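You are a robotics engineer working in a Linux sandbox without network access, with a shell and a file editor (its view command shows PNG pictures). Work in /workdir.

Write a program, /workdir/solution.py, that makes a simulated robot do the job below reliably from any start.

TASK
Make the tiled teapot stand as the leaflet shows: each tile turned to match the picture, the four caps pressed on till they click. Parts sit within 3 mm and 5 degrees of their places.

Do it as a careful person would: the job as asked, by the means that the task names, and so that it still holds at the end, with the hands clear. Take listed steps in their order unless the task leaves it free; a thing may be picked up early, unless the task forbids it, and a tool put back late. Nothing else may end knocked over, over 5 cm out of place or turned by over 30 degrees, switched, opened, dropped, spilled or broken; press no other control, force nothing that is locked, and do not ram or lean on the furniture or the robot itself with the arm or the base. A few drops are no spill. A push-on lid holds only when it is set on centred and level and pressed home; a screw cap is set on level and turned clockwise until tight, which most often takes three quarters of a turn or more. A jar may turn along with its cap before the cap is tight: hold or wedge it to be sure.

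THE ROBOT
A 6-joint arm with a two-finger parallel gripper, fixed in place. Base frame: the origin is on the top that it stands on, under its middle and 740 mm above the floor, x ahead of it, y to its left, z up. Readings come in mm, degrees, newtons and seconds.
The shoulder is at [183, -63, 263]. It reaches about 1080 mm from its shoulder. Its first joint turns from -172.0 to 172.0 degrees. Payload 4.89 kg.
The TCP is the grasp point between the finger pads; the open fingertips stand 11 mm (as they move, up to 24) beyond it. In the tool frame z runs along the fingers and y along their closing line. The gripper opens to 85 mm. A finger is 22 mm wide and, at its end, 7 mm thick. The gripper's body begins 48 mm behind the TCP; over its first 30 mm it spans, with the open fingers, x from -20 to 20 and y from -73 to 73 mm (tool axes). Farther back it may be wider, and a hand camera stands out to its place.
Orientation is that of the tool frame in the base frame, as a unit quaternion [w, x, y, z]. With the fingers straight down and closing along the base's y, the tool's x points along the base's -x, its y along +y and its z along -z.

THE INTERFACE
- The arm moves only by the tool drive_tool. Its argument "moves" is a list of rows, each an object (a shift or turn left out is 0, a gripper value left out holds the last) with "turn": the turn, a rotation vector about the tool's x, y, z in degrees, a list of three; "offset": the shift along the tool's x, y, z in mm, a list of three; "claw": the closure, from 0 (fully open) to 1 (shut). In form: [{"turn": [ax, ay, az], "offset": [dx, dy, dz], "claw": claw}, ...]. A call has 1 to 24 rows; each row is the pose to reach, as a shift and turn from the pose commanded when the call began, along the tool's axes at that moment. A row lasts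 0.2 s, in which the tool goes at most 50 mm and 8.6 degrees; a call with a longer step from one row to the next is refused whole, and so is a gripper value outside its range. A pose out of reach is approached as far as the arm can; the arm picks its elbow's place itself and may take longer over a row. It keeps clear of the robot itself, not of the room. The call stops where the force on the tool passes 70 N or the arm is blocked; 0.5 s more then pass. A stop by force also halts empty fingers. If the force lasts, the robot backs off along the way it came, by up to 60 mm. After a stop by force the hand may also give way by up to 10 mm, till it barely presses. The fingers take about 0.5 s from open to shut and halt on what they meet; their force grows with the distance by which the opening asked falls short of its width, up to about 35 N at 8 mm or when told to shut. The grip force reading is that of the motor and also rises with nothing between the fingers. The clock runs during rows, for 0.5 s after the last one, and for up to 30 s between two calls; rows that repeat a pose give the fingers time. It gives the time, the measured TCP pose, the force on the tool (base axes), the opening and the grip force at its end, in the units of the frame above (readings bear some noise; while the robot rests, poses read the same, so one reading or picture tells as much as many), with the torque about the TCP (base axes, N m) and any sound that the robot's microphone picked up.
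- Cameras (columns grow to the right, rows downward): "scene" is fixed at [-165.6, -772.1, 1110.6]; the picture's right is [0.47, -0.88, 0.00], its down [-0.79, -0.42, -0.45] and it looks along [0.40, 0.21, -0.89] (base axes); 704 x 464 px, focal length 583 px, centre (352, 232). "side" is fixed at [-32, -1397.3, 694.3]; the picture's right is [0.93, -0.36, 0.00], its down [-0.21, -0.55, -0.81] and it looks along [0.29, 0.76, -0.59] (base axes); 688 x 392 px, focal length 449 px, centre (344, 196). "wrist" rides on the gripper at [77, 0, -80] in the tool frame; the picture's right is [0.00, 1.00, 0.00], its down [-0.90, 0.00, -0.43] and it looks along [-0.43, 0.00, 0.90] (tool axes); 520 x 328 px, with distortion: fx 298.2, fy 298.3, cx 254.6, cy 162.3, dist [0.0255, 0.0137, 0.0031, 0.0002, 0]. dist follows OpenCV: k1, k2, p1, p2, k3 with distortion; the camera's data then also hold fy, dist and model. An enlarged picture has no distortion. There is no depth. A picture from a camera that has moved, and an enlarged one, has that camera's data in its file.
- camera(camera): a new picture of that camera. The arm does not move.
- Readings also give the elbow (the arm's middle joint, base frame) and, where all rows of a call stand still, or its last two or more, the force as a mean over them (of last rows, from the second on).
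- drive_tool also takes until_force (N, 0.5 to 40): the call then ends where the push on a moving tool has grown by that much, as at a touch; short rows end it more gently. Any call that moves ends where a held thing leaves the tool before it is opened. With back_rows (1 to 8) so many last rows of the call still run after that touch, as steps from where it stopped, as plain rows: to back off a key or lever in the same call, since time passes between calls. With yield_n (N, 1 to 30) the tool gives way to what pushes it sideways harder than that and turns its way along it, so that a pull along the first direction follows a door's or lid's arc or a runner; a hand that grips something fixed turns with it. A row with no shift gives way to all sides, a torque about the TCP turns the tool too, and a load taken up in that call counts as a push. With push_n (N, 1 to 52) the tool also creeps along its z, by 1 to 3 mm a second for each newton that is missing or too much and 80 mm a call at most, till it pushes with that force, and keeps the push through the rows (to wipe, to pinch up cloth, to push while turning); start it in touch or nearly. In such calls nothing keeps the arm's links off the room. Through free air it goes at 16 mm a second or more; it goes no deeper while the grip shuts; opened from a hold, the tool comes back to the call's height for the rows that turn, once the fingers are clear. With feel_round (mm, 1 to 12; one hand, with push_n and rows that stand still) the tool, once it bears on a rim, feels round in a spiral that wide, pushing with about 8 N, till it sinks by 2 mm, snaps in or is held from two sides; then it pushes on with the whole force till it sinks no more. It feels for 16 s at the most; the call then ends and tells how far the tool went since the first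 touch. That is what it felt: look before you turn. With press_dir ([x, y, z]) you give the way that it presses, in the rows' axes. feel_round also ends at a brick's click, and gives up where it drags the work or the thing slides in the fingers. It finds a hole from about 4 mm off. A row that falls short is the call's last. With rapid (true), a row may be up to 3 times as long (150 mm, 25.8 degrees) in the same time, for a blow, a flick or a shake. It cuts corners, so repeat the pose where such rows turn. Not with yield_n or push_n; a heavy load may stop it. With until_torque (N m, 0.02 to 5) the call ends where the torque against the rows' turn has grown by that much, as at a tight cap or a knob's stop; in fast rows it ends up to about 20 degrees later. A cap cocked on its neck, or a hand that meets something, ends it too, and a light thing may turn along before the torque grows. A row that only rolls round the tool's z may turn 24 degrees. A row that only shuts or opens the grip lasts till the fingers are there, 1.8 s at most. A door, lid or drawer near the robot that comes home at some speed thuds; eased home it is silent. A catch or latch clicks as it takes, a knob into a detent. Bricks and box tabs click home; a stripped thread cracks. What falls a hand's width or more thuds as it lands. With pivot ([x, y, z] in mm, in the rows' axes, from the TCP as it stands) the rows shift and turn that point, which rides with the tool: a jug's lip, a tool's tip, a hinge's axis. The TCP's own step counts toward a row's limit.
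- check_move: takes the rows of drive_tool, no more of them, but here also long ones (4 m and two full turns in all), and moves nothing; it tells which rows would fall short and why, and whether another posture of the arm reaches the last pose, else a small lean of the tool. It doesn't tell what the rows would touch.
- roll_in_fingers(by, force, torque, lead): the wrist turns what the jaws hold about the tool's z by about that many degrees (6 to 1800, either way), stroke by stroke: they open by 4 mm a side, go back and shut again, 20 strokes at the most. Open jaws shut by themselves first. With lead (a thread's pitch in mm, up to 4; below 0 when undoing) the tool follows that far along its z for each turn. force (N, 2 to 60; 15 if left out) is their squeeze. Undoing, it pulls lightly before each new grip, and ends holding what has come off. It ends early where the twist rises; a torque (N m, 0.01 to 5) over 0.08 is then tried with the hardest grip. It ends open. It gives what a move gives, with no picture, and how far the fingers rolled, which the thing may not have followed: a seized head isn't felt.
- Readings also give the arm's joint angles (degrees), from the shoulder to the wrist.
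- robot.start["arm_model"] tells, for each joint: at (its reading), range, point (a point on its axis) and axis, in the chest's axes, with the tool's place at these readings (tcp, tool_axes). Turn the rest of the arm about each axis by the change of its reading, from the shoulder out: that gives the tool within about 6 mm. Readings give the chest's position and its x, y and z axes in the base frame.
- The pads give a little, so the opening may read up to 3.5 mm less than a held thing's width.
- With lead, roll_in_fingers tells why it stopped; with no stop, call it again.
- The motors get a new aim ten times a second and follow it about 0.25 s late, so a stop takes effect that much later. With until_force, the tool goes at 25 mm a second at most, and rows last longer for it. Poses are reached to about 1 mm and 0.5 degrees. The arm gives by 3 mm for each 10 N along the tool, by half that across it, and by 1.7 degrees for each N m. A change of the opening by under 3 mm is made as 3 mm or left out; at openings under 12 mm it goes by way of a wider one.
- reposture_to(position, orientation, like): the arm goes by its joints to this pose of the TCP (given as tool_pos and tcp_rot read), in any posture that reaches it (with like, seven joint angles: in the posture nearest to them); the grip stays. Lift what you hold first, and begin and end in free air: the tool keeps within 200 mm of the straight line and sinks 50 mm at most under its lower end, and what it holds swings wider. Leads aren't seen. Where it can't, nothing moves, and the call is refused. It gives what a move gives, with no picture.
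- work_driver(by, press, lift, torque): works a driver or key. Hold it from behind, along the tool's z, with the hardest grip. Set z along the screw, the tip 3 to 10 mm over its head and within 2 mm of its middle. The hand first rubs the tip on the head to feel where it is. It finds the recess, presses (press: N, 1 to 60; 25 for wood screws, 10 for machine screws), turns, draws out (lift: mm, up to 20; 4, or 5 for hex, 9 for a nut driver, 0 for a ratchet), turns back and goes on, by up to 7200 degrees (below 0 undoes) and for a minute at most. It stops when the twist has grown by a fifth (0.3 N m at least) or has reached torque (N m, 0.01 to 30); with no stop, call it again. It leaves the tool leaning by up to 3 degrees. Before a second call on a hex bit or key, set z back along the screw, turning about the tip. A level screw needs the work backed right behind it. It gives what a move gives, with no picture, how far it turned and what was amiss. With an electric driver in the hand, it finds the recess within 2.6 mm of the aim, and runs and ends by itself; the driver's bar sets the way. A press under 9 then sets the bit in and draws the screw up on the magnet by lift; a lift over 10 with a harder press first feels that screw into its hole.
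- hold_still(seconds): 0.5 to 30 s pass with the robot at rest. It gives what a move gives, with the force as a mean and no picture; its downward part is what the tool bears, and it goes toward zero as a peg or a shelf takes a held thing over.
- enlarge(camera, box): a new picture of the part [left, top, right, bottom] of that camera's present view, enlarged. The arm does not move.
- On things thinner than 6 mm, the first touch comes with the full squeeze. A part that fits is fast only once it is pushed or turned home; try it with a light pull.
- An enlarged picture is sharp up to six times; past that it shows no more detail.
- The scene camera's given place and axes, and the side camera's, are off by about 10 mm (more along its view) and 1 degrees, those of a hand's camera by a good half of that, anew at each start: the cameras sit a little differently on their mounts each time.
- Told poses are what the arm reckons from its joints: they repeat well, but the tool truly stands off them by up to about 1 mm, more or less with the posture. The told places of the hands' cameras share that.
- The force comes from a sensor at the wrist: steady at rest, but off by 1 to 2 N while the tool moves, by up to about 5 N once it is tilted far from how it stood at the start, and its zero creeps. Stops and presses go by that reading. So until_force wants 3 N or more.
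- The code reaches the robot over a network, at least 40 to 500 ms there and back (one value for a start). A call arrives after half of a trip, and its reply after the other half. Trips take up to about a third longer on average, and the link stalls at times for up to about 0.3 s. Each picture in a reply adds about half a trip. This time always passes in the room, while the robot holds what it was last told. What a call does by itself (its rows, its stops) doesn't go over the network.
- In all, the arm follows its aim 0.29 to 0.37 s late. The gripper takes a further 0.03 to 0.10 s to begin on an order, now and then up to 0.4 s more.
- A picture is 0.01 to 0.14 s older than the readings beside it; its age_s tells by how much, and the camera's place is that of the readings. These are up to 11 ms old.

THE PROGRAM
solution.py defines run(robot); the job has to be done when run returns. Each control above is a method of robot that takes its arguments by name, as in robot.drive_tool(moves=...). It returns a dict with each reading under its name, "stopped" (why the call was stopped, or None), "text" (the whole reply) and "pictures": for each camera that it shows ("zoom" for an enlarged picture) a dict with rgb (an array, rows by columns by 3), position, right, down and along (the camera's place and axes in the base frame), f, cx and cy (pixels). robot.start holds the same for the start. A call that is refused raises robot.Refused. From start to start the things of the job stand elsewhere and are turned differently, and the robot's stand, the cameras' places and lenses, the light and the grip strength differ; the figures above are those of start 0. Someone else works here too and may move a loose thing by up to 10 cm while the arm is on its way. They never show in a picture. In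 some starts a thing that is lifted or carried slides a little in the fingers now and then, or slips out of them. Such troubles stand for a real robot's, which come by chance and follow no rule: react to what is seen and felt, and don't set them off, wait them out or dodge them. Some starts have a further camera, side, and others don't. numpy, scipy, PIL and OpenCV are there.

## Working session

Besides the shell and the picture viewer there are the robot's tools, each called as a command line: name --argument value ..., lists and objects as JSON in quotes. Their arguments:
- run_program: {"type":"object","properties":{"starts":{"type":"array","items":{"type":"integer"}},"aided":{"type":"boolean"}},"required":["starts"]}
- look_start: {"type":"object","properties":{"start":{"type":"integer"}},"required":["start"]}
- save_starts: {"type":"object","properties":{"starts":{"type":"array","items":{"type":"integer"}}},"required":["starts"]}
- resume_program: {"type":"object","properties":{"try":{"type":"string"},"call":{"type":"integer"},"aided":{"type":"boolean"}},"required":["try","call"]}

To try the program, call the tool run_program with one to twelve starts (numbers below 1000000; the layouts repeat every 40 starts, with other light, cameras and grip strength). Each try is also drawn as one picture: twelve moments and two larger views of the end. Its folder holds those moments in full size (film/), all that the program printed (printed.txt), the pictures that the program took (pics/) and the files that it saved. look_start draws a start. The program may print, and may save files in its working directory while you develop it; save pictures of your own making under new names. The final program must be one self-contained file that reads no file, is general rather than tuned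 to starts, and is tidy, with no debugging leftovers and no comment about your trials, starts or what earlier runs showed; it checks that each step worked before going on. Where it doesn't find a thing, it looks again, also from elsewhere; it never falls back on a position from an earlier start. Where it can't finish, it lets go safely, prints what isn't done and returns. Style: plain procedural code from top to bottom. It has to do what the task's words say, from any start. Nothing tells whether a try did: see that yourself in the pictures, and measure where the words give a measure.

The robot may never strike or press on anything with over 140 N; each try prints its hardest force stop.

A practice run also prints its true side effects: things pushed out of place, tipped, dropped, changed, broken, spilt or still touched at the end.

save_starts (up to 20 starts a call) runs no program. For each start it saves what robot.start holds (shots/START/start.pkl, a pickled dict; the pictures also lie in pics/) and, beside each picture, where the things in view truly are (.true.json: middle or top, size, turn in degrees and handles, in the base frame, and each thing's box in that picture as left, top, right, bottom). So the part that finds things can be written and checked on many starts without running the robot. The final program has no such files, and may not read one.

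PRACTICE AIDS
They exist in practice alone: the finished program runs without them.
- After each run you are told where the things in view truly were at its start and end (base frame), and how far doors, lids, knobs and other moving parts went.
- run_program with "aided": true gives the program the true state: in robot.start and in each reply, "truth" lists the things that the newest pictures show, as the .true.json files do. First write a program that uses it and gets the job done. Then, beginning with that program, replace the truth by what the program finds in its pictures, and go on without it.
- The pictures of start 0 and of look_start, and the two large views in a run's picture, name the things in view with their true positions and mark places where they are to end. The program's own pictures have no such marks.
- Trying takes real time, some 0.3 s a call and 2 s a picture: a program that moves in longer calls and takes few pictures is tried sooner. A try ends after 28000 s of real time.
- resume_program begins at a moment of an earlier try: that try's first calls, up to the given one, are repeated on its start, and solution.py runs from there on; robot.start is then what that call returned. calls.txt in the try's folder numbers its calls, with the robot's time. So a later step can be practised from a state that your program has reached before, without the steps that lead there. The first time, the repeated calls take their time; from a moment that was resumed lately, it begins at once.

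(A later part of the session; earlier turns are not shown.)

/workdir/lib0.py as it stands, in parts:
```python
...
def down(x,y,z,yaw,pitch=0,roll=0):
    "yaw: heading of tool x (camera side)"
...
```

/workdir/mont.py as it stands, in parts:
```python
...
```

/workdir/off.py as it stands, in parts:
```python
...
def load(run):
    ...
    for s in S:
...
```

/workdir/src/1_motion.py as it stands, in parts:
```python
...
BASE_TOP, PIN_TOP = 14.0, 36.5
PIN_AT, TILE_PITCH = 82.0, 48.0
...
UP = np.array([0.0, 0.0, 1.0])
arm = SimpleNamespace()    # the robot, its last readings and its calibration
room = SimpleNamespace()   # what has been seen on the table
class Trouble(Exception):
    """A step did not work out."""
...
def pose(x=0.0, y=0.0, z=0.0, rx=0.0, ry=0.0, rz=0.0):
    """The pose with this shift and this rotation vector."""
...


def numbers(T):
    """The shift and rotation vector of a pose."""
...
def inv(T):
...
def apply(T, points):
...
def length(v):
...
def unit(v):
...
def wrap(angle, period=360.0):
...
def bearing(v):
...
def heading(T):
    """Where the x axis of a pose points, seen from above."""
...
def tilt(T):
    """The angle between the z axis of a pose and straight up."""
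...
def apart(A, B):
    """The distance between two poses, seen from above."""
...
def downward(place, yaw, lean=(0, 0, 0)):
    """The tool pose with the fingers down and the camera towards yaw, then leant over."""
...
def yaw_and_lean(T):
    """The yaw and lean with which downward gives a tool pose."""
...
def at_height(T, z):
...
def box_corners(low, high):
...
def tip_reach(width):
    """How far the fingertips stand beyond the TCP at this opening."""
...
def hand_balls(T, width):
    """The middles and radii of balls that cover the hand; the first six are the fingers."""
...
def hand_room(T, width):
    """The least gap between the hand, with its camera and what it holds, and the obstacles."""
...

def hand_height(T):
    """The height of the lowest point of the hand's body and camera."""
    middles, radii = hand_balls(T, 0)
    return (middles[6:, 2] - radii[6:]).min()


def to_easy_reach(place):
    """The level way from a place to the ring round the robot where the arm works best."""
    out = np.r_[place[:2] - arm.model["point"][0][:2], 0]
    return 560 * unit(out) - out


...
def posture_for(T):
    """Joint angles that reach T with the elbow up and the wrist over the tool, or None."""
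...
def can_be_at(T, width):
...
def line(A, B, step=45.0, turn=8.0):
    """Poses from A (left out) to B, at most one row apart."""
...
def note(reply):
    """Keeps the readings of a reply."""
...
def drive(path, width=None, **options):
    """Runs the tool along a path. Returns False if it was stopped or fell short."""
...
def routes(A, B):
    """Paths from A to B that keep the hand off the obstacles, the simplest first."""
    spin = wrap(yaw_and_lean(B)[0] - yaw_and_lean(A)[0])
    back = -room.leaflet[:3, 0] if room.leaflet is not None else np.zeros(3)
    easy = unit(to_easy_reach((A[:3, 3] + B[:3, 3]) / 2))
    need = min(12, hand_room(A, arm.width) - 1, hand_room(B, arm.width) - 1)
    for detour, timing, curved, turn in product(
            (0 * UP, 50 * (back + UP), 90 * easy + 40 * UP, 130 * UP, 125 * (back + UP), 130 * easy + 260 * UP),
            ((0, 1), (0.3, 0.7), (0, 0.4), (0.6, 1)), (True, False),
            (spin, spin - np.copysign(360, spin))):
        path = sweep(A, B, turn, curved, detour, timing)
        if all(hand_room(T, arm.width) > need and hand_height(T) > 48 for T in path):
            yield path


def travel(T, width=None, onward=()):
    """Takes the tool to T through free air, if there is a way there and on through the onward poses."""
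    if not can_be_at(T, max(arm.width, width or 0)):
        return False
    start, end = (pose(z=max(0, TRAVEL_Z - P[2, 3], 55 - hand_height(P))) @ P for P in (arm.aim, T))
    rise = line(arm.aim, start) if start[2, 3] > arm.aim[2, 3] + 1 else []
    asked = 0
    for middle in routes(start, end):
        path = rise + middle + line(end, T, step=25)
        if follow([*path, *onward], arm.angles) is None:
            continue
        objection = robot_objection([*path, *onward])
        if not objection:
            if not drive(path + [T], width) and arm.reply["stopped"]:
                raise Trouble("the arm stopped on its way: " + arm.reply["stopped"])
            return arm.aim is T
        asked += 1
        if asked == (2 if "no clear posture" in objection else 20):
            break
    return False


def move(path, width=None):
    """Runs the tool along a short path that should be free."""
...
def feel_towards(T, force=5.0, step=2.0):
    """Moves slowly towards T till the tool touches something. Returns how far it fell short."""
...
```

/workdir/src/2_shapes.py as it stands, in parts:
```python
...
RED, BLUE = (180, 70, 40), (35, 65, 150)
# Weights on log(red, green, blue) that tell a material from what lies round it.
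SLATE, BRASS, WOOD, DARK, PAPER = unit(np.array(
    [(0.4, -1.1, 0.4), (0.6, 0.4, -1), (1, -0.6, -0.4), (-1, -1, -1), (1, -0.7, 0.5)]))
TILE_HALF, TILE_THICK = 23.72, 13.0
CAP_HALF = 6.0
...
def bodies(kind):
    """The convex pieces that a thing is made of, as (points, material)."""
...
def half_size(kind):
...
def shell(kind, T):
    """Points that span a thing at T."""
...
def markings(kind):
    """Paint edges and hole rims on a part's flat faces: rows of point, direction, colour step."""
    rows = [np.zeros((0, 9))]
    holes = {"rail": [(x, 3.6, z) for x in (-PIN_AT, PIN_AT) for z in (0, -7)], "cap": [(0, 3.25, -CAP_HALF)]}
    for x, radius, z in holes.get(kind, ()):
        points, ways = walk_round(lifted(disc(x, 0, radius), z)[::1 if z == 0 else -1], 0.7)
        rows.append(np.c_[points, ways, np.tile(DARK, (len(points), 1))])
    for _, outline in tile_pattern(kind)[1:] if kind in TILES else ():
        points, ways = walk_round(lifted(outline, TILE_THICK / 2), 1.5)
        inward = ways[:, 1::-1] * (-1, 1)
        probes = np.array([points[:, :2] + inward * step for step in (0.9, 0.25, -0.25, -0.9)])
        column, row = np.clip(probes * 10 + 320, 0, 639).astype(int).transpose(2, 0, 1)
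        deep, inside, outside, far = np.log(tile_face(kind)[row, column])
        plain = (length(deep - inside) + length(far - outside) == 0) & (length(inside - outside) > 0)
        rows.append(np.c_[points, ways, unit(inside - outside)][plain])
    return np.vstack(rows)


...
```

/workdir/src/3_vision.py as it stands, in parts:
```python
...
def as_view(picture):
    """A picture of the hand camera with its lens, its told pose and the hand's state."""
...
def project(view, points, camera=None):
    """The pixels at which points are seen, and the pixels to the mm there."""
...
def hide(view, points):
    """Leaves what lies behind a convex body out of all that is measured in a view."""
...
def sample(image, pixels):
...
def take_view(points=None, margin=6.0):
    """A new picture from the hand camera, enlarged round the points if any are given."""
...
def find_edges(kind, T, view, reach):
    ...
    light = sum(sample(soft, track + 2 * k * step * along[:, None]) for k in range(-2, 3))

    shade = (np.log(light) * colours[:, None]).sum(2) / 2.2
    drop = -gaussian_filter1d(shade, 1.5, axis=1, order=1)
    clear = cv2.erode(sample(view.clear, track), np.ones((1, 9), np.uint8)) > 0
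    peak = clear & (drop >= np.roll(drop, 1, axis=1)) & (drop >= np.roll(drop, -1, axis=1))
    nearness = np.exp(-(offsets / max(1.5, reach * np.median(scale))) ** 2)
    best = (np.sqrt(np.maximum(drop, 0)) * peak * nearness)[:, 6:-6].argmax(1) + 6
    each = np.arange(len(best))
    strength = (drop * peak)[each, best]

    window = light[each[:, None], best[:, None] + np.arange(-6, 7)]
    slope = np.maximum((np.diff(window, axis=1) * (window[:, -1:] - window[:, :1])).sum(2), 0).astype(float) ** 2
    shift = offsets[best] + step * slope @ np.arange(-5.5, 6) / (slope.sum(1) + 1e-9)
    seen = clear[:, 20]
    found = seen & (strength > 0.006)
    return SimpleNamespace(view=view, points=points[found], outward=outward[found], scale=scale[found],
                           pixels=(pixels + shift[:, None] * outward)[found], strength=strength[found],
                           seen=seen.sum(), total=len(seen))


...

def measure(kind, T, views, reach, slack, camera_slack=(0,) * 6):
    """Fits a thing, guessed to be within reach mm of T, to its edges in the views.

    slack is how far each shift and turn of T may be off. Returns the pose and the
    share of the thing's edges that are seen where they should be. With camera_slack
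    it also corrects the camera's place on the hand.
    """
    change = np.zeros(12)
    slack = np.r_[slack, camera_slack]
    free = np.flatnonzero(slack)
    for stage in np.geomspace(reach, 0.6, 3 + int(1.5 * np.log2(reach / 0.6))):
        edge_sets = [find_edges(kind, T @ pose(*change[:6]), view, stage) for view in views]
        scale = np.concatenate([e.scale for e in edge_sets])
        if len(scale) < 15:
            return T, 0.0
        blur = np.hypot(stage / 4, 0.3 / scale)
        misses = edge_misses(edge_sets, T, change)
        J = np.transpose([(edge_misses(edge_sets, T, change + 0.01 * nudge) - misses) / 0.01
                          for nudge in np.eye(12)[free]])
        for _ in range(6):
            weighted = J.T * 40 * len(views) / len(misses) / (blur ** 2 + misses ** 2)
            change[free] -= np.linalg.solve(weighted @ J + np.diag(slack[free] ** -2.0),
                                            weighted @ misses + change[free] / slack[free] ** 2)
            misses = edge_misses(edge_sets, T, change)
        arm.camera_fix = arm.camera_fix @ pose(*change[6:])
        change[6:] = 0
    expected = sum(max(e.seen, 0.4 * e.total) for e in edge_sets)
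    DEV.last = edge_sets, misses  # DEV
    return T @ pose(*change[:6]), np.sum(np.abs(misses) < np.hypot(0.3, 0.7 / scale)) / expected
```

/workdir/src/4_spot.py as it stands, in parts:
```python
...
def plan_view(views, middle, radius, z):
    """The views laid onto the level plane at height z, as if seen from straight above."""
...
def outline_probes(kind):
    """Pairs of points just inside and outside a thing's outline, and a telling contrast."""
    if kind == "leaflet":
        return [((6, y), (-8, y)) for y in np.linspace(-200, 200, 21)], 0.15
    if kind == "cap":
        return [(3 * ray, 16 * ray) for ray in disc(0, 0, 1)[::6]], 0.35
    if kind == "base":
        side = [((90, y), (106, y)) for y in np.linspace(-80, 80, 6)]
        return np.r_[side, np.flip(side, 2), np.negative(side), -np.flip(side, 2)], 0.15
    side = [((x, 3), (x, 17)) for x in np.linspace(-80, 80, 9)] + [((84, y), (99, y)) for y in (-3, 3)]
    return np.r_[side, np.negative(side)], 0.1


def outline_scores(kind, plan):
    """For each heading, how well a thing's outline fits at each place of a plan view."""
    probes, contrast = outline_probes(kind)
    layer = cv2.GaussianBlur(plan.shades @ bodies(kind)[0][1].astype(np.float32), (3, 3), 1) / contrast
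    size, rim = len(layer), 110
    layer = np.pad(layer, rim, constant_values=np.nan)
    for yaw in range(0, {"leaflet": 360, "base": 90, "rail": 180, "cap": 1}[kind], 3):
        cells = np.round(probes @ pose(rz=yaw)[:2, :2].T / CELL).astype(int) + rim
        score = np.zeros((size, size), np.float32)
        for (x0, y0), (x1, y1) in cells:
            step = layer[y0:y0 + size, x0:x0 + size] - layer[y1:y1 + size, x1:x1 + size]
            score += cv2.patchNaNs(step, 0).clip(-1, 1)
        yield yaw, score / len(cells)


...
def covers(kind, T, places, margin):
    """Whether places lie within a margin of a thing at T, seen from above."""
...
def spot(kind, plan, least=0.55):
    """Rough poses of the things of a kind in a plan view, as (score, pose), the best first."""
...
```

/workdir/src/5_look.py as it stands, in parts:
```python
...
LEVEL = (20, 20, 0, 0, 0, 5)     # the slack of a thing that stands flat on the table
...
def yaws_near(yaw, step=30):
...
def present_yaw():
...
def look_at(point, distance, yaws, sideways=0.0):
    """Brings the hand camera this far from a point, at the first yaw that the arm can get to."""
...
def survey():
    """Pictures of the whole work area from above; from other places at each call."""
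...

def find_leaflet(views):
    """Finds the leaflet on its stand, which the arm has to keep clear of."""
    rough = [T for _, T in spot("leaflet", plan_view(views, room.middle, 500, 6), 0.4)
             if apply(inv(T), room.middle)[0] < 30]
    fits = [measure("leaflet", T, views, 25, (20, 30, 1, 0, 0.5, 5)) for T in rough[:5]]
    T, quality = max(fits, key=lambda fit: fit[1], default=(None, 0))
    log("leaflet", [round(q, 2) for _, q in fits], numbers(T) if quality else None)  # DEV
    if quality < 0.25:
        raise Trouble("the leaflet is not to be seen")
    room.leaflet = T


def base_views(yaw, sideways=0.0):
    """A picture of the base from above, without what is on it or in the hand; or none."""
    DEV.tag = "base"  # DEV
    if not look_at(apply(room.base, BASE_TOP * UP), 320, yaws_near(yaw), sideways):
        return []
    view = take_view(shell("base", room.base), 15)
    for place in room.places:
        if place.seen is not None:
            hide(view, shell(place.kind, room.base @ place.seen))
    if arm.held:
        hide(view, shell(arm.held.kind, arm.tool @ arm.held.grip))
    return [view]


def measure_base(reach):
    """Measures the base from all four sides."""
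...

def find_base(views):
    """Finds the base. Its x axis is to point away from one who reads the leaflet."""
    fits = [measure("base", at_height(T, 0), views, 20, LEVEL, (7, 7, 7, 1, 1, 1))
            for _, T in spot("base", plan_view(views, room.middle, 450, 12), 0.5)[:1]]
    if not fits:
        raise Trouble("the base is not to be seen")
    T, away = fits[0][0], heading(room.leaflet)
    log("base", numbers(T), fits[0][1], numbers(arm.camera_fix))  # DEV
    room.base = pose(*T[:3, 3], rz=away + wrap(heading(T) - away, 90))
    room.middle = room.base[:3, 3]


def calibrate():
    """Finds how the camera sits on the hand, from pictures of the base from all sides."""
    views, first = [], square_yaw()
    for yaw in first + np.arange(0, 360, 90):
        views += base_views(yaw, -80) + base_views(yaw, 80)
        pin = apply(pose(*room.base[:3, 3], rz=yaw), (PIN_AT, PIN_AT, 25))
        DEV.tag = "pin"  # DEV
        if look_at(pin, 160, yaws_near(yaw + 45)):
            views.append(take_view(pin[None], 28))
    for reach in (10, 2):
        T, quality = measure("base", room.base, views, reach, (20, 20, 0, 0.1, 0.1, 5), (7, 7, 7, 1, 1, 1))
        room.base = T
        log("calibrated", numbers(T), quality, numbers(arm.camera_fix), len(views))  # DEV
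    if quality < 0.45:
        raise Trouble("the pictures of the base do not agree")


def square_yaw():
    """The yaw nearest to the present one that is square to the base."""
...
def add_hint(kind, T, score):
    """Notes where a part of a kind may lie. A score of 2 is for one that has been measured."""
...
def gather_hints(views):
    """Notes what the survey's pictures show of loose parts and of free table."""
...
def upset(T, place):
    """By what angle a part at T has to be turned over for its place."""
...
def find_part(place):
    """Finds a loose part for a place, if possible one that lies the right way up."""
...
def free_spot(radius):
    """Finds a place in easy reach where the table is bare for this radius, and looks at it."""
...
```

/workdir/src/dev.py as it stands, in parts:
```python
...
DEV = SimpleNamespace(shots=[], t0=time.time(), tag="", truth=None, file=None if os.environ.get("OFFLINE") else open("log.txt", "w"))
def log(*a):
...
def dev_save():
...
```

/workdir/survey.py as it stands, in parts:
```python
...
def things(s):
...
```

```bash
cd /workdir && python - <<'E'
s=open('src/1_motion.py').read()
a=s.index("def hand_height("); b=s.index("def to_easy_reach(")
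s=s[:a]+'''def hand_height(T):
    """How far the hand's body and camera are above the stand or any part that may lie there."""
    middles, radii = hand_balls(T, 0)
    over_stand = length(middles[:, :2] - room.middle[:2]) < 135 + radii
    return (middles[:, 2] - radii - np.where(over_stand, 41, 23))[6:].min()


'''+s[b:]
s=s.replace("hand_height(T) > 48","hand_height(T) > 10").replace("55 - hand_height(P)","35 - hand_height(P)")
open('src/1_motion.py','w').write(s)
E
cat > src/6_handle.py <<'E'


# ---------------------------------------------------------------- picking up and setting down

def lying_frame(kind, T):
    """The frame of a loose part that has the most upright of its axes for z."""
    if kind == "cap":
        T = pose(*T[:3, 3], rz=bearing(T[:2, 2])) @ pose(ry=tilt(T))
        turns = [pose(ry=angle) for angle in (0, -90, 180)]
    else:
        turns = [pose(rx=angle) for angle in (0, 90, 180, 270)]
    frame = min((T @ turn for turn in turns), key=tilt)
    return pose(*T[:3, 3], rz=heading(frame)) if tilt(frame) < (8 if kind == "cap" else 2) else frame


def grasp_pose(kind, T, frame, pitch):
    """The tool pose that grips a part at T across the y axis of a frame on it, and the width."""
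    half = np.abs((inv(frame) @ T)[:3, :3]).round() @ half_size(kind)
    if kind == "cap":
        half = np.where(np.abs((inv(frame) @ T)[:3, 2]) > 0.7, CAP_HALF, half_size(kind)[0])
    # A rail that is not a lower one is held by its top alone.
    below = 6 - half[2] if kind == "rail" and tilt(T) > 45 else half[2] - 2
    slope = np.radians(abs(pitch))
    aside = 11 * np.cos(slope)
    if kind == "cap" and pitch:
        aside = min(aside, (below * np.cos(slope) - 1) / np.sin(slope))
    low_corner = np.array([-11 * np.sign(pitch), 0, tip_reach(2 * half[1])])
    grasp = frame @ pose(-aside * np.sign(pitch), 0, -below, rx=180) @ pose(ry=pitch) @ pose(*-low_corner)
    too_low = max(0, 1.5 - fingertips(grasp, 2 * half[1])[:, 2].min())
    return pose(*frame[:3, 2] * too_low / frame[2, 2]) @ grasp, 2 * half[1]


def fingertips(T, width):
    """The outer corners of the fingertips, opened a little from this width."""
    return apply(T, box_corners((-11, -width / 2 - 10, tip_reach(width)), (11, width / 2 + 10, tip_reach(width))))


def edge_map(kind, T, view):
    """Where a view shows edges of things other than the part at T."""
    scale = project(view, T[:3, 3])[1]
    shades = cv2.GaussianBlur(np.log(view.rgb + 15), (0, 0), 0.6 * scale)
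    steepness = length(np.dstack(np.gradient(shades, axis=(0, 1)))) * scale
    bare = SimpleNamespace(**{**vars(view), "clear": view.clear.copy()})
    for corner in box_corners((-1.5, -1.5, 0), (1.5, 1.5, 0)):
        hide(bare, shell(kind, T) + corner)
    return np.float32(steepness > 0.13) * bare.clear


def clutter(frame, width, views, edge_maps):
    """The share of the ground under the open fingers that is crossed by edges of other things."""
    across = width / 2 + np.arange(1, 14)
    ground = apply(frame, np.dstack(np.meshgrid(np.arange(-13, 14), np.r_[across, -across], 0)))
    return np.mean([sample(edges, project(view, ground)[0]) for view, edges in zip(views, edge_maps)])


def seats(place, grip, width):
    """The poses in the base's frame in which a part that is held like this can be put in."""
    found = []
    for turn in range(0, 360, place.symmetry):
        seat = place.pose @ pose(rz=turn)
        T = pose(*place.entry) @ seat @ inv(grip)
        if tilt(T) > 135 and (place.closing is None or abs(T[place.closing, 1]) > 0.9):
            found.append((abs(wrap(yaw_and_lean(room.base @ T)[0] - present_yaw())), turn, seat, room.base @ T))
    for _, _, seat, T in sorted(found):
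        if hand_height(T) > 3 and all(can_be_at(T @ pose(rz=turn), width + 10) for turn in (-3, 3)):
            yield seat


def grasp_plans(place, T, views):
    """Ways to grip a part, the best first: the tool pose, the width, and how the tool has
    to stand to set the part down. The last item tells if it can go straight to its place."""
    kind, frame = place.kind, lying_frame(place.kind, T)
    edge_maps = [edge_map(kind, T, view) for view in views]
    turn_over = upset(T, place) > 50
    on_side = abs(tilt(T) - 90) < 45
    plans = []
    for turn in range(0, 360, 180 if kind == "rail" or on_side else 15 if kind == "cap" else 90):
        turned = frame @ pose(rz=turn)
        cost = 200 * clutter(turned, grasp_pose(kind, T, turned, 0)[1], views, edge_maps)
        cost += 150 * sum(apart(T, other) < 10 and abs(turned[:3, 1] @ other[:3, 1]) > 0.9 for other in room.blocked)
        cost += abs(wrap(heading(turned) - present_yaw())) / 40
        for pitch in (0, 10, -10, 20, -20, 30, -30, 40, 50):
            grasp, width = grasp_pose(kind, T, turned, pitch)
            tight = max(0, 15 - hand_room(grasp, width + 9))
            plans.append((cost + tight + abs(pitch) + 100, grasp, width, pose(ry=pitch), False))
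            if not turn_over:
                plans.append((cost + tight + abs(pitch), grasp, width, pose(ry=pitch), True))
            elif pitch == (50 if kind == "cap" else 0):
                for stance in [pose(ry=-33)] if kind == "cap" else [pose(rx=50), pose(rx=-50)]:
                    if upset(pose(rx=180) @ stance @ inv(grasp) @ T, place) < upset(T, place) - 30:
                        plans.append((cost + tight, grasp, width, stance, False))
    for cost, grasp, width, stance, direct in sorted(plans, key=lambda plan: plan[0]):
        if hand_height(grasp) > 2 and can_be_at(grasp, width + 9):
            if not direct or next(seats(place, inv(grasp) @ T, width), None) is not None:
                log("plan cost", cost, "yaw", yaw_and_lean(grasp)[0], "lean", 180 - tilt(grasp), "stance", numbers(stance)[3:], direct, "room", hand_room(grasp, width + 9))  # DEV
                yield grasp, width, stance, direct


def hold(width):
    """Drives the fingers to this opening and waits for them."""
    move([arm.aim], width)


def measure_held():
    """Measures how the part sits in the fingers now; it may have slid, or be gone."""
    DEV.tag = "held"  # DEV
    held = arm.held
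    if arm.width < held.width - 5:
        raise Trouble(f"the {held.kind} has slipped out of the fingers")
    slack = {"rail": (4, 1, 1.5, 0.3, 0.7, 1), "cap": (3, 3, 2, 2, 2, 0)}.get(held.kind, (4, 4, 4, 6, 6, 6))
    expected = arm.tool @ held.grip
    view = take_view(shell(held.kind, expected), 10)
    for reach in (2.5, 6, 12):
        T, quality = measure(held.kind, expected, [view], reach, np.multiply(slack, reach / 2.5))
        log("held", numbers(inv(arm.tool) @ T @ inv(expected) @ arm.tool)[3:], (inv(arm.tool) @ T)[:3, 3] - held.grip[:3, 3], "at", (inv(arm.tool) @ T)[:3, 3], "q", quality, "w", arm.width); dev_mark(held.kind, T)  # DEV
        if quality > 0.65:
            held.grip = inv(arm.tool) @ T
            return
    raise Trouble(f"the {held.kind} does not sit well in the fingers")


def pick_up(place, T, views):
    """Picks up the part at T. Returns whether it is held so that it can go to its place."""
    kind, up = place.kind, lying_frame(place.kind, T)[:3, 2]
    for grasp, width, stance, direct in grasp_plans(place, T, views):
        if travel(pose(*45 * up) @ grasp, width + 9, [grasp]):
            break
    else:
        raise Trouble(f"the {kind} is out of the hand's reach")

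    DEV.tag = "pregrasp"  # DEV
    now, quality = measure(kind, T, [take_view(shell(kind, T), 10)], 3, (2, 2, 0.5, 0.3, 0.3, 1))
    log("pregrasp", numbers(inv(T) @ now), quality); dev_mark(kind, now)  # DEV
    if quality < 0.5 or apart(now, T) > 2.5:
        raise Trouble(f"the {kind} is no longer where it was seen")
    grasp = pose(*(now - T)[:2, 3]) @ grasp
    move(line(arm.aim, pose(*18 * up) @ grasp, step=15))
    if feel_towards(grasp, step=3) > 2 or arm.reply["stopped"]:
        room.blocked.append(grasp)
        move(line(arm.aim, pose(*30 * up) @ grasp, step=15))
        raise Trouble(f"the fingers met something on their way round the {kind}")

    hold(max(0, width - 14))
    log("gripped", arm.width, "of", width, "force", arm.force, numbers(inv(grasp) @ arm.tool))  # DEV
    if not -4.5 < arm.width - width < 2:
        hold(width + 9)
        raise Trouble(f"the fingers missed the {kind}")
    grip = inv(arm.tool) @ now
    arm.held = SimpleNamespace(kind=kind, width=width, stance=stance, grip=pose(y=-grip[1, 3]) @ grip)
    room.hints = [hint for hint in room.hints if not covers(kind, T, hint.pose[:3, 3], 8)]
    move(line(arm.aim, pose(*40 * up) @ arm.aim, step=14))
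    measure_held()
    return direct


def release(way=UP):
    """Opens the fingers just enough and draws them away."""
    held, arm.held = arm.held, None
    hold(held.width + 6)
    move(line(arm.aim, pose(*30 * way) @ arm.aim, step=10))


def set_down():
    """Sets the held part down on the bare table, to be picked up anew."""
    held = arm.held
    middle = free_spot(60 if held.kind in TILES else 125)
    for yaw in yaws_near(present_yaw()):
        T = downward(middle, yaw) @ held.stance
        T = pose(*middle - (T @ held.grip)[:3, 3]) @ T
        T = pose(z=-np.r_[shell(held.kind, T @ held.grip), fingertips(T, held.width)][:, 2].min()) @ T
        if hand_height(T) > -20 and hand_room(T, held.width) > 20 and travel(pose(z=15) @ T, None, [T]):
            break
    else:
        raise Trouble("the free place on the table is out of reach")
    feel_towards(pose(z=-6) @ T, 4)
    log("set down", arm.tool[2, 3] - T[2, 3], numbers(arm.tool @ held.grip)[:3], tilt(arm.tool @ held.grip))  # DEV
    add_hint(held.kind, at_height(arm.tool @ held.grip, 8), 1.5)
    release(-T[:3, 2])


def fetch(place):
    """Gets a part for a place into the hand, by way of the bare table if it lies badly."""
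    for _ in range(6):
        if pick_up(place, *find_part(place)):
            return
        set_down()
    raise Trouble(f"no {place.kind} could be turned the right way up")


# ---------------------------------------------------------------- putting parts in

def check_base():
    """Looks whether the base still stands where it did, and finds it anew if not."""
    views = base_views(square_yaw())
    T, quality = measure("base", room.base, views, 3, (2, 2, 0, 0, 0, 1)) if views else (room.base, 0)
    log("base check", numbers(inv(room.base) @ T), quality); dev_mark("base", T)  # DEV
    if quality < 0.5:
        views = survey()
        find_leaflet(views)
        find_base(views)
        measure_base(8)
    elif length(shell("base", T) - shell("base", room.base)).max() > 1:
        measure_base(4)


def line_up(goal, lift):
    """Holds the part this high over its goal, approaching anew till the arm lands well."""
    grip = arm.held.grip
    T = pose(z=lift) @ goal @ inv(grip)
    ends = np.outer((-1, 1), half_size(arm.held.kind) * (1, 1, 0))
    for attempt in range(10):
        move([pose(2, 2, 3) @ T @ pose(rz=1.2 + 0.1 * attempt), T, T, T])
        off = (apply(arm.tool @ grip, ends) - apply(goal, ends))[:, :2]
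        if length(off).max() < 0.35 + 0.03 * attempt:
            break
        T = pose(*-0.4 * off.mean(0)) @ T
    log("lined up", attempt, off.ravel())  # DEV


def slot_middle(place):
    """How far the middle of the gap that a tile goes into lies off its place, along y."""
    sides = [other.seen[1, 3] + np.sign(place.pose[1, 3] - other.pose[1, 3]) * half_size(other.kind)[1]
             for other in room.places if other.seen is not None
             and 1 < abs(other.pose[1, 3] - place.pose[1, 3]) < 50
             and abs(other.pose[0, 3] - place.pose[0, 3]) < half_size(other.kind)[0]]
    return np.mean(sides) - place.pose[1, 3] if place.kind in TILES and len(sides) == 2 else 0.0


def put_in(place):
    """Lowers the held part into its place and lets go of it there."""
    check_base()
    for attempt, (dx, dy) in enumerate([(0, 0), (0, 0), (0, 0.8), (0, -0.8), (0.9, 0), (-0.9, 0)]):
        if attempt == 2:
            measure_base(3)
        for seat in seats(place, arm.held.grip, arm.held.width):
            home = room.base @ pose(dx, dy + slot_middle(place)) @ seat
            goal = pose(*room.base[:3, :3] @ place.entry) @ home
            T = goal @ inv(arm.held.grip)
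            if travel(pose(z=place.lift + 12) @ T, None, [T]):
                break
        else:
            raise Trouble(f"the arm cannot bring the {place.kind} to its place like this")
        measure_held()
        line_up(goal, place.lift)
        feel_towards(pose(z=-place.lift - (0 if place.entry[2] else 2.5)) @ arm.aim, 6)
        high = (arm.tool @ arm.held.grip - goal)[2, 3]
        log("lowered: high", high, "off", numbers(inv(goal) @ arm.tool @ arm.held.grip), "F", arm.force, arm.reply["wrist_torque"])  # DEV
        if high < (6 if place.kind == "cap" else 3.5):
            if place.kind == "border tile" and place.entry[0]:
                move([pose(z=1) @ arm.aim])
                feel_towards(pose(*(home - goal)[:2, 3]) @ arm.aim, 6)
            release()
            return
        move(line(arm.aim, pose(z=place.lift + 5 - high) @ arm.aim, step=8))
    raise Trouble(f"the {place.kind} does not go into its place")


def fingertips_to(point, yaws):
    """Brings the shut fingertips to a point in the base's frame."""
    for yaw in sorted(heading(room.base) + np.array(yaws), key=lambda yaw: abs(wrap(yaw - present_yaw()))):
        T = downward(apply(room.base, point) + tip_reach(0) * UP, yaw)
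        if travel(T, 0, [pose(z=-20) @ T]):
            return
    raise Trouble("the fingertips cannot get to the stand")


def tip_height():
    return arm.tool[2, 3] - tip_reach(0)


def measure_placed(place):
    """Looks at the part in a place. Returns its pose in the base's frame, or None."""
    DEV.tag = "placed"  # DEV
    home, yaw = room.base @ place.pose, present_yaw()
    guesses = [room.base @ pose(share * place.entry[0]) @ place.pose for share in (0, 1, 0.5)[:3 if place.entry[0] else 1]]
    if place.kind in ("rail", "cap"):
        yaw = bearing((home - room.base)[:2, 3])
    for turn in (0, 50, -50):
        if look_at(home[:3, 3], 190, yaws_near(yaw + turn)):
            view = take_view(shell(place.kind, home), 18)
            slack = (5, 5, 1, 1, 1, 0 if place.kind == "cap" else 4)
            T, quality = max((measure(place.kind, T, [view], 4, slack) for T in guesses), key=lambda fit: fit[1])
            log("placed", place.kind, (inv(room.base) @ T - place.pose)[:3, 3], numbers(inv(home) @ T)[3:], "q", quality); dev_mark(place.kind, T)  # DEV
            if quality > 0.6:
                return inv(room.base) @ T
    return None


def push_tile_in(place, seen):
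    """Pushes a tile along the lower rails, from its outer side, up to its place."""
    out = np.sign(place.pose[0, 3]) * (TILE_HALF + SHUT_HALF)
    fingertips_to((seen[0, 3] + 1.2 * out, seen[1, 3], 38), (90, 270))
    if feel_towards(pose(z=-19) @ arm.aim, step=4) > 2:
        raise Trouble("the fingertips met something beside the tile")
    way = (place.pose[0, 3] - seen[0, 3] - 0.2 * out) * room.base[:3, 0]
    short = feel_towards(pose(*way) @ arm.aim, 8, 3)
    log("pushed, short", short, arm.force, (inv(room.base) @ arm.tool)[:3, 3])  # DEV
    move([pose(*-4 * unit(way)) @ arm.aim, pose(*-4 * unit(way) + 25 * UP) @ arm.aim])


def press_rail(place):
    """Presses a rail down at both ends, till it is felt to lie on what is under it."""
    for end in (-60, 60):
        fingertips_to(apply(place.pose, (end, 0, 0)) + 18 * UP, heading(place.pose) + np.array([0, 180]))
        feel_towards(pose(z=-18) @ arm.aim, 12)
        log("rail top", tip_height())  # DEV
        move([pose(z=20) @ arm.aim])


def press_cap(place):
    """Presses a cap down on its pin till it clicks."""
    fingertips_to(place.pose[:3, 3] + 22 * UP, range(0, 360, 45))
    feel_towards(pose(z=-22) @ arm.aim, 4)
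    log("cap top", tip_height(), arm.force)  # DEV
    for force in (20, 35, 52):
        drive([arm.aim] * 8, push_n=force)
        log("pressed", force, tip_height(), arm.force)  # DEV
        arm.aim = arm.tool
        if "click" in arm.reply["text"]:
            break
    move([pose(z=15) @ arm.aim, pose(z=40) @ arm.aim])
    log("after", numbers(inv(arm.aim) @ arm.tool))  # DEV


def settle(place):
    """Brings the part that is in a place fully home, and makes sure that it is."""
    if place.kind == "cap":
        press_cap(place)
    for _ in range(4):
        seen = measure_placed(place)
        if seen is None:
            break
        off = numbers(inv(place.pose) @ seen)
        if place.kind in TILES and np.abs(shell(place.kind, seen)[:, 0]).max() > 72.6:
            push_tile_in(place, seen)
        elif place.kind == "rail" and shell("rail", seen)[:, 2].max() > 29.5:
            press_rail(place)
        elif length(off[:3]) < 2.4 and length(off[3:]) < 4:
            place.seen = seen
            return
        else:
            break
    add_hint(place.kind, room.base @ place.pose, 3)
    raise Trouble(f"the {place.kind} does not sit in its place")
E
cat > src/7_main.py <<'E'


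# ---------------------------------------------------------------- the job

def leaflet_places():
    """The parts' places in the base's frame, in the leaflet's order.

    A part is let go of at its place plus entry, after coming straight down by lift.
    closing is the axis along which there is room for the fingers.
    """
    def place(kind, T, symmetry, lift, closing=None, entry=(0, 0, 0)):
        return SimpleNamespace(kind=kind, pose=T, symmetry=symmetry, lift=lift, closing=closing,
                               entry=np.array(entry, float), seen=None)

    rail_z, tile_z, cap_z = BASE_TOP + 7, BASE_TOP + TILE_THICK / 2, BASE_TOP + 14 + CAP_HALF
    places = [place("rail", pose(0, y, rail_z), 180, 27) for y in (-PIN_AT, PIN_AT)]
    places.append(place("flower tile", pose(z=tile_z), 90, 18))
    for turn, out in ((90, 0), (270, 0), (0, 1), (180, -1)):
        places.append(place("border tile", pose(rz=turn) @ pose(TILE_PITCH, 0, tile_z), 360, 18,
                            abs(out), (3 * out, 0, 0)))
    for turn, out in ((0, 1), (90, -1), (180, -1), (270, 1)):
        places.append(place("corner tile", pose(rz=turn) @ pose(TILE_PITCH, TILE_PITCH, tile_z), 360, 18,
                            0, (15 * out, 0, 0)))
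    places += [place("rail", pose(x, 0, rail_z, rz=90) @ pose(rx=180), 180, 14, entry=(0, 0, 6.5))
               for x in (-PIN_AT, PIN_AT)]
    return places + [place("cap", pose(rz=turn) @ pose(PIN_AT, PIN_AT, cap_z), 15, 13) for turn in range(0, 360, 90)]


def begin(robot):
    """Takes in the first readings. The scene camera is aimed at the middle of the work area."""
    start = robot.start
    arm.robot, arm.chest, arm.held = robot, start["chest position"], None
    arm.model = {name: np.array(value, float) for name, value in start["arm_model"].items()}
    note(start)
    arm.aim, arm.camera_fix = arm.tool, np.eye(4)
    arm.lens = as_view(start["pictures"]["wrist"])
    arm.camera_mount = inv(arm.tool) @ arm.lens.told
    eye, along = (np.array(start["pictures"]["scene"][key]) for key in ("position", "along"))
    room.middle = eye - along * eye[2] / along[2]
    room.leaflet, room.surveys, room.hints, room.blocked = None, 0, [], []
    room.places = leaflet_places()


def let_go():
    """Ends a step that went wrong with an empty hand."""
    if arm.held and arm.width < arm.held.width - 5:
        add_hint(arm.held.kind, at_height(arm.tool @ arm.held.grip, 10), 3)
        arm.held = None
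    if arm.held:
        set_down()


def fill(place):
    """Gets a part into a place, with several tries."""
    for _ in range(6):
        try:
            log("=====", place.kind, place.pose[:2, 3])  # DEV
            let_go()
            fetch(place)
            put_in(place)
            settle(place)
            return
        except Trouble as trouble:
            print(f"Trying again: {trouble}.")
            log("TROUBLE", trouble)  # DEV
    raise Trouble(f"a {place.kind} could not be put in")


def run(robot):
    begin(robot)
    try:
        views = survey()
        find_leaflet(views)
        find_base(views)
        calibrate()
        gather_hints(views)
        for place in room.places:
            fill(place)
    except Trouble as trouble:
        print(f"Not done: {trouble}.")
    finally:  # DEV
        dev_save()  # DEV
E
sed -i 's/^OPEN = 85.0 .*/&\nSHUT_HALF = 8.0            # half the thickness of the shut fingertips/' src/1_motion.py
cat >> src/dev.py <<'E'
def dev_mark(kind, T):
    if DEV.shots: DEV.shots[-1]["extra"] = (kind, T)
E
cat > build.sh <<'E'
#!/bin/bash
# ./build.sh dev [extra] | final
cd /workdir
if [ "$1" = final ]; then cat src/[0-9]_*.py | grep -v '# DEV$' > solution.py; else cat src/[0-9]_*.py src/dev.py $2 > solution.py; fi
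python -m py_compile solution.py && wc -l solution.py
E
chmod +x build.sh; ./build.sh dev
cat > tmp/t10.py <<'E'
from off import *
for run in sorted(glob.glob('runs/00[78]_*')):
    run=run[5:]; s=int(run.split('start')[1])%40
    begin(SimpleNamespace(start=pickle.load(open(f'shots/{s}/start.pkl','rb'))))
    V=load(run); S=[v for v in V if v.tag=='survey']; print(run)
    try: find_leaflet(S); find_base(S); print('   base in leaflet frame',numbers(inv(room.leaflet)@room.base))
    except Trouble as t: print(t)
room.leaflet=None
for z in (30,85,130,330):
    for lean in (-40,-30,-20,-10,0,10,20,30):
        ok=[r for r in range(100,1200,5) if posture_for(downward((60+r*.5,-r*.866,z),120)@pose(ry=-lean)) is not None]; print((z,lean,ok[0],ok[-1],len(ok)==(ok[-1]-ok[0])/5+1),end=' ')
E
python tmp/t10.py
```

```text
1388 solution.py
007_start0
[   0|  0] leaflet [np.float64(0.31), np.float64(0.12), np.float64(0.28), np.float64(0.04), np.float64(0.04)] [ 496.25 -586.03    0.26    0.      0.26    0.95]
[   0|  0] base [ 340.5  -581.85    0.      0.      0.     82.47] 0.8 [  2.52  -3.71 -11.38  -0.01   0.5   -0.1 ]
   base in leaflet frame [-155.67    6.77   -0.95    0.02   -0.26   -8.48]
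007_start8
[   0|  0] leaflet [np.float64(0.41), np.float64(0.11), np.float64(0.06)] [ 113.92 -550.99   -0.24   -0.47    0.   -179.05]
[   0|  0] base [ 275.38 -556.52    0.      0.      0.     -1.25] 0.78 [-4.04  0.91 -6.79 -0.56  0.29  0.5 ]
   base in leaflet frame [-161.35    8.19    1.1    -0.      0.3    -2.19]
008_start1
[   0|  0] leaflet [np.float64(0.27), np.float64(0.14), np.float64(0.09), np.float64(0.12), np.float64(0.06)] [ 523.44 -514.13    0.76    0.     -1.49    1.72]
[   0|  0] base [ 347.63 -563.93    0.      0.      0.     75.09] 0.85 [ 2.62 -3.71 -9.05  0.54 -0.83 -0.07]
   base in leaflet frame [-177.19  -44.5     3.83   -0.19    1.48  -16.63]
008_start11
[   0|  0] leaflet [np.float64(0.32), np.float64(0.13), np.float64(0.05), np.float64(0.06), np.float64(0.03)] [592.11 134.68   7.99   0.03  -0.07  44.54]
[   0|  0] base [404.09  55.57   0.     0.     0.    43.65] 0.37 [ 0.57 -2.02  4.21 -0.25 -0.48 -0.42]
   base in leaflet frame [-189.51   75.5    -7.74   -0.      0.08   -0.9 ]
008_start15
[   0|  0] leaflet [np.float64(0.32), np.float64(0.22), np.float64(0.06), np.float64(0.11), np.float64(0.08)] [597.32 -51.44   4.64   0.12  -0.29  44.  ]
[   0|  0] base [ 530.33 -270.4     0.      0.      0.     33.25] 0.69 [ 2.59  5.78 -3.2  -0.66 -0.35  0.02]
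   base in leaflet frame [-200.31 -110.99   -3.56   -0.03    0.31  -10.75]
008_start17
[   0|  0] leaflet [np.float64(0.32), np.float64(0.22)] [486.06 224.2    1.3   -0.29   0.66  49.71]
[   0|  0] base [328.16  70.04   0.     0.     0.    39.09] 0.36 [-4.05 -3.39 -4.79  0.14  0.17  0.72]
   base in leaflet frame [-219.67   20.74   -3.99    0.05   -0.7   -10.62]
008_start19
[   0|  0] leaflet [np.float64(0.33), np.float64(0.15), np.float64(0.27)] [ 506.89 -622.5     2.2     0.      0.59    0.3 ]
[   0|  0] base [ 343.18 -571.05    0.      0.      0.     77.13] 0.8 [ 3.58 -3.76 -3.62 -0.05  0.01  0.13]
   base in leaflet frame [-163.41   52.3    -3.87    0.07   -0.58  -13.17]
008_start46
[   0|  0] leaflet [np.float64(0.31), np.float64(0.08), np.float64(0.09), np.float64(0.1), np.float64(0.07)] [ 450.49 -590.65    4.11    0.01    0.19   -2.89]
[   0|  0] base [ 290.9  -572.02    0.      0.      0.     -0.41] 0.81 [-6.88 -0.95 -4.34 -0.25  0.2  -0.42]
   base in leaflet frame [-160.31   10.54   -4.66   -0.     -0.19    2.49]
008_start5
[   0|  0] leaflet [np.float64(0.45), np.float64(0.15), np.float64(0.04), np.float64(0.06), np.float64(0.09)] [544.72 180.49  -0.47  -0.12   0.27  47.14]
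[   0|  0] base [410.58  89.22   0.     0.     0.    52.25] 0.52 [  0.75 -11.    -8.94  -0.29  -0.27  -0.25]
   base in leaflet frame [-158.15   36.25   -0.32   -0.01   -0.29    5.11]
008_start9
[   0|  0] leaflet [np.float64(0.33), np.float64(0.21), np.float64(0.12), np.float64(0.1), np.float64(0.09)] [ 506.18 -694.91   -0.65    0.     -0.13    3.67]
[   0|  0] base [ 295.2  -566.13    0.      0.      0.     10.46] 0.79 [ 4.7   0.03 -7.76  0.43 -0.29  0.25]
   base in leaflet frame [-202.3   142.03    1.12    0.01    0.13    6.79]
(30, -40, 100, 745, True) (30, -30, 140, 790, True) (30, -20, 180, 835, True) (30, -10, 225, 880, True) (30, 0, 270, 925, True) (30, 10, 310, 965, True) (30, 20, 345, 1000, True) (30, 30, 365, 1030, True) (85, -40, 100, 745, True) (85, -30, 120, 785, True) (85, -20, 160, 830, True) (85, -10, 210, 875, True) (85, 0, 255, 920, True) (85, 10, 305, 965, True) (85, 20, 350, 1000, True) (85, 30, 380, 1030, True) (130, -40, 100, 740, True) (130, -30, 100, 780, True) (130, -20, 120, 825, True) (130, -10, 165, 870, True) (130, 0, 220, 915, True) (130, 10, 280, 960, True) (130, 20, 335, 1000, True) (130, 30, 380, 1030, True) (330, -40, 100, 685, True) (330, -30, 100, 725, True) (330, -20, 100, 770, True) (330, -10, 100, 815, True) (330, 0, 135, 865, True) (330, 10, 180, 915, True) (330, 20, 220, 960, True) (330, 30, 255, 1000, True) 
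```

```bash
cd /workdir && wc -l src/* && python - <<'E'
s=open('src/3_vision.py').read()
s=s.replace("def measure(kind, T, views, reach, slack, camera_slack=(0,) * 6):","def measure(kind, T, views, reach, slack, camera_slack=(0,) * 6, fine=0.6):")
s=s.replace("np.geomspace(reach, 0.6, 3 + int(1.5 * np.log2(reach / 0.6)))","np.geomspace(reach, fine, 3 + int(1.5 * np.log2(reach / fine)))").replace("np.hypot(0.3, 0.7 / scale)","np.hypot(fine / 2, 0.7 / scale)")
open('src/3_vision.py','w').write(s)
s=open('src/5_look.py').read()
a=s.index("def find_leaflet("); b=s.index("def base_views(")
s=s[:a]+'''def find_base_and_leaflet(views):
    """Finds the base, and the leaflet on its stand, which the arm has to keep clear of.

    The base's x axis is made to point away from one who reads the leaflet.
    """
    def best_fit(kind, z, radius):
        rough = spot(kind, plan_view(views, room.middle, radius, 9), 0.4)[:6]
        fits = [measure(kind, at_height(T, z), views, 30, LEVEL, fine=10) for _, T in rough]
        T, quality = max(fits, key=lambda fit: fit[1], default=(None, 0))
        log(kind, [round(float(q), 2) for _, q in fits], numbers(T) if quality else None)  # DEV
        if quality < 0.35:
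            raise Trouble(f"the {kind} is not to be seen")
        return T

    base = best_fit("base", 0, 450)
    room.middle = base[:3, 3]
    room.leaflet = best_fit("leaflet", 6, 500)
    away = heading(room.leaflet)
    room.base = pose(*room.middle, rz=away + wrap(heading(base) - away, 90))


'''+s[b:]
a=s.index("def find_base(views"); b=s.index("def calibrate(")
s=s[:a]+s[b:]
s=s.replace("for reach in (10, 2):","for reach in (25, 2):")
open('src/5_look.py','w').write(s)
for f in ('src/6_handle.py','src/7_main.py'):
    s=open(f).read()
    s=s.replace("        find_leaflet(views)\n        find_base(views)\n","        find_base_and_leaflet(views)\n")
    open(f,'w').write(s)
E
sed -i 's/find_leaflet(S); find_base(S)/find_base_and_leaflet(S)/; /^room.leaflet=None/,$d' tmp/t10.py; python tmp/t10.py
```

```text
  338 src/1_motion.py
  137 src/2_shapes.py
  142 src/3_vision.py
   88 src/4_spot.py
  236 src/5_look.py
  344 src/6_handle.py
   82 src/7_main.py
   33 src/collect.py
   21 src/dev.py
 1421 total
007_start0
[   0|  0] base [0.73] [ 338.43 -590.19    0.      0.      0.     82.21]
[   0|  0] leaflet [0.17, 0.47, 0.19, 0.18, 0.32, 0.16] [ 494.64 -585.49    6.      0.      0.      1.17]
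   base in leaflet frame [-156.27   -1.5    -6.      0.      0.     -8.96]
007_start8
[   0|  0] base [0.86, 0.29] [ 276.13 -552.81    0.      0.      0.     -0.93]
[   0|  0] leaflet [0.51, 0.14, 0.16, 0.1, 0.21, 0.26] [ 115.05 -548.59    6.     -0.     -0.   -179.32]
   base in leaflet frame [-161.02    6.14   -6.      0.      0.     -1.62]
008_start1
[   0|  0] base [0.75] [ 355.76 -571.7     0.      0.      0.     75.34]
[   0|  0] leaflet [0.47, 0.31, 0.06, 0.2, 0.15, 0.14] [ 521.86 -514.86    6.      0.      0.      1.42]
   base in leaflet frame [-167.46  -52.71   -6.      0.      0.    -16.07]
008_start11
[   0|  0] base [0.43] [402.75  57.83   0.     0.     0.    43.57]
[   0|  0] leaflet [0.09, 0.61, 0.12, 0.07, 0.25, 0.19] [592.3  133.82   6.     0.     0.    44.82]
   base in leaflet frame [-188.01   79.71   -6.      0.      0.     -1.25]
008_start15
[   0|  0] base [0.71] [ 520.64 -264.38    0.      0.      0.     33.23]
[   0|  0] leaflet [0.11, 0.47, 0.21, 0.34, 0.26, 0.11] [597.29 -52.95   6.     0.     0.    44.32]
   base in leaflet frame [-202.57  -97.7    -6.      0.      0.    -11.1 ]
008_start17
[   0|  0] base [0.43, 0.31] [333.38  71.98   0.     0.     0.    39.85]
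[   0|  0] leaflet [0.23, 0.51, 0.19, 0.25, 0.08, 0.21] [483.01 225.43   6.     0.     0.    49.5 ]
   base in leaflet frame [-213.86   14.13   -6.      0.      0.     -9.65]
008_start19
[   0|  0] base [0.97] [ 342.69 -575.82    0.      0.      0.     76.99]
[   0|  0] leaflet [0.57, 0.24, 0.26, 0.33, 0.06, 0.2] [ 506.6  -621.97    6.      0.      0.      0.51]
   base in leaflet frame [-163.5    47.6    -6.      0.      0.    -13.52]
008_start46
[   0|  0] base [0.84] [ 294.16 -570.06    0.      0.      0.     -0.21]
[   0|  0] leaflet [0.59, 0.13, 0.21, 0.17, 0.05, 0.2] [ 449.89 -591.06    6.      0.      0.     -2.62]
   base in leaflet frame [-156.53   13.86   -6.      0.      0.      2.41]
008_start5
[   0|  0] base [0.49] [423.01  91.83   0.     0.     0.    52.37]
[   0|  0] leaflet [0.55, 0.22, 0.17, 0.32, 0.19, 0.11] [545.05 176.05   6.     0.     0.    47.22]
   base in leaflet frame [-144.7    32.38   -6.      0.      0.      5.15]
008_start9
[   0|  0] base [0.8] [ 296.23 -571.03    0.      0.      0.     10.59]
[   0|  0] leaflet [0.5, 0.33, 0.21, 0.05, 0.2, 0.14] [ 502.94 -693.37    6.      0.      0.      3.83]
   base in leaflet frame [-198.08  135.88   -6.      0.      0.      6.76]
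```

```bash
cd /workdir && python - <<'E'
s=open('src/2_shapes.py').read()
a=s.index("# Weights on log"); b=s.index("TILE_HALF, TILE_THICK")
s=s[:a]+'''# Weights on log(red, green, blue) by which a material's edge makes a step of at least 1.
SLATE, BRASS, WOOD, PAPER, DARK = (5, -14, 5), (3.3, 2.2, -5.5), (15, -9, -6), (5, -4.5, 4.5), (-1, -1, -1)
'''+s[b:]
s=s.replace("np.tile(DARK, (len(points), 1))]","np.tile(DARK, (len(points), 1)) * (0.6 if kind == \"cap\" else 2)]").replace("unit(inside - outside)]","14 * unit(inside - outside)]")
open('src/2_shapes.py','w').write(s)
s=open('src/3_vision.py').read()
s=s.replace('''    each = np.arange(len(best))
    strength = (drop * peak)[each, best]

    window = light[each[:, None], best[:, None] + np.arange(-6, 7)]
''','''    around = np.arange(len(best))[:, None], best[:, None] + np.arange(-6, 7)

    window = light[around]
''').replace("found = seen & (strength > 0.006)","found = seen & peak[around][:, 6] & (shade[around][:, 0] - shade[around][:, -1] > 1)").replace('''[found], strength=strength[found],
                           seen=''','''[found], seen=''')
open('src/3_vision.py','w').write(s)
s=open('src/4_spot.py').read()
s=s.replace(" outline, and a telling contrast."," outline.").replace("21)], 0.15","21)]").replace("[::6]], 0.35","[::6]]").replace("-np.flip(side, 2)], 0.15","-np.flip(side, 2)]").replace("np.negative(side)], 0.1","np.negative(side)]")
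s=s.replace("probes, contrast = outline_probes(kind)","probes = outline_probes(kind)").replace("plan.shades @ bodies(kind)[0][1].astype(np.float32), (3, 3), 1) / contrast","plan.shades @ np.float32(bodies(kind)[0][1]), (3, 3), 1) / 2")
open('src/4_spot.py','w').write(s)
s=open('src/5_look.py').read()
s=s.replace("rough = spot(kind, plan_view(views, room.middle, radius, 9), 0.4)[:6]","rough = spot(kind, plan_view(views, room.middle, radius, 7), 0.4)[:8]")
open('src/5_look.py','w').write(s)
E
python tmp/t10.py | grep -v frame | cut -c1-90; python tmp/t1.py | grep -E "^\[|, "
```

```text
007_start0
[   0|  0] base [0.6] [ 338.7  -589.28    0.      0.      0.     82.38]
[   0|  0] leaflet [0.14, 0.09, 0.17, 0.45, 0.28, 0.12, 0.13, 0.16] [ 494.41 -585.75    6.
007_start8
[   0|  0] base [0.67, 0.25] [ 275.71 -553.08    0.      0.      0.     -1.06]
[   0|  0] leaflet [0.08, 0.13, 0.09, 0.45, 0.1, 0.11, 0.29, 0.23] [ 115.31 -548.21    6. 
008_start1
[   0|  0] base [0.61] [ 355.51 -571.67    0.      0.      0.     75.26]
[   0|  0] leaflet [0.28, 0.47, 0.05, 0.05, 0.16, 0.11, 0.05, 0.16] [ 521.6  -514.82    6.
008_start11
[   0|  0] base [0.35] [402.9   57.96   0.     0.     0.    43.6 ]
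the base is not to be seen
008_start15
[   0|  0] base [0.54] [ 520.31 -264.55    0.      0.      0.     33.32]
[   0|  0] leaflet [0.09, 0.45, 0.31, 0.23, 0.09, 0.11, 0.07, 0.15] [597.15 -52.89   6.   
008_start17
[   0|  0] base [0.38, 0.13] [333.45  71.53   0.     0.     0.    39.93]
[   0|  0] leaflet [0.16, 0.49, 0.11, 0.06, 0.24, 0.17, 0.06, 0.1] [483.05 225.33   6.    
008_start19
[   0|  0] base [0.83] [ 342.65 -575.8     0.      0.      0.     77.01]
[   0|  0] leaflet [0.55, 0.16, 0.21, 0.08, 0.32, 0.07, 0.0, 0.11] [ 506.49 -622.22    6. 
008_start46
[   0|  0] base [0.65] [ 294.45 -569.44    0.      0.      0.     -0.01]
[   0|  0] leaflet [0.07, 0.56, 0.13, 0.13, 0.07, 0.09, 0.11, 0.06] [ 449.71 -590.89    6.
008_start5
[   0|  0] base [0.42, 0.13] [423.01  91.55   0.     0.     0.    52.6 ]
[   0|  0] leaflet [0.55, 0.15, 0.14, 0.21, 0.17, 0.24, 0.08, 0.09] [545.05 176.04   6.   
008_start9
[   0|  0] base [0.57] [ 296.32 -570.37    0.      0.      0.     10.53]
[   0|  0] leaflet [0.34, 0.17, 0.23, 0.05, 0.04, 0.12, 0.13, 0.04] [ 391.73 -720.62    6.
the leaflet is not to be seen
[ 329.85 -536.65    0.      0.      0.    -85.83] 0.8635749662314273 [-2.71  0.81  1.67  0.05  0.25  0.06] 0.43002891540527344
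[ 329.86 -536.53    0.      0.      0.    -85.77] 0.2891193595342067 [-2.42  0.75  1.41  0.07  0.21  0.01] 1.3881092071533203
flower tile [40, 41, 42, 43] [-0.06 -0.14 -0.25 -0.01  0.03 -0.38] 15.75 0.93 0.09
border tile [44, 45, 46, 47] [-0.29  0.06 -0.05  0.02 -0.2  -0.53] 15.95 1.0 0.09
corner tile [48, 49, 50, 51] [-0.22 -0.51  0.29 -0.52  0.48 -0.17] 16.29 0.85 0.08
rail [52, 55, 58, 61] [-0.12 -0.09  0.13 -1.45  0.07 -0.1 ] 16.13 0.93 0.12
rail [64, 67, 70, 73] [-0.02 -0.07  0.09 -0.28 -0.08  0.15] 15.91 0.85 0.12
cap [76, 77, 78, 79] [-0.08 -0.24  0.   -0.03  2.07  2.  ] 6.0 0.9 0.08
```

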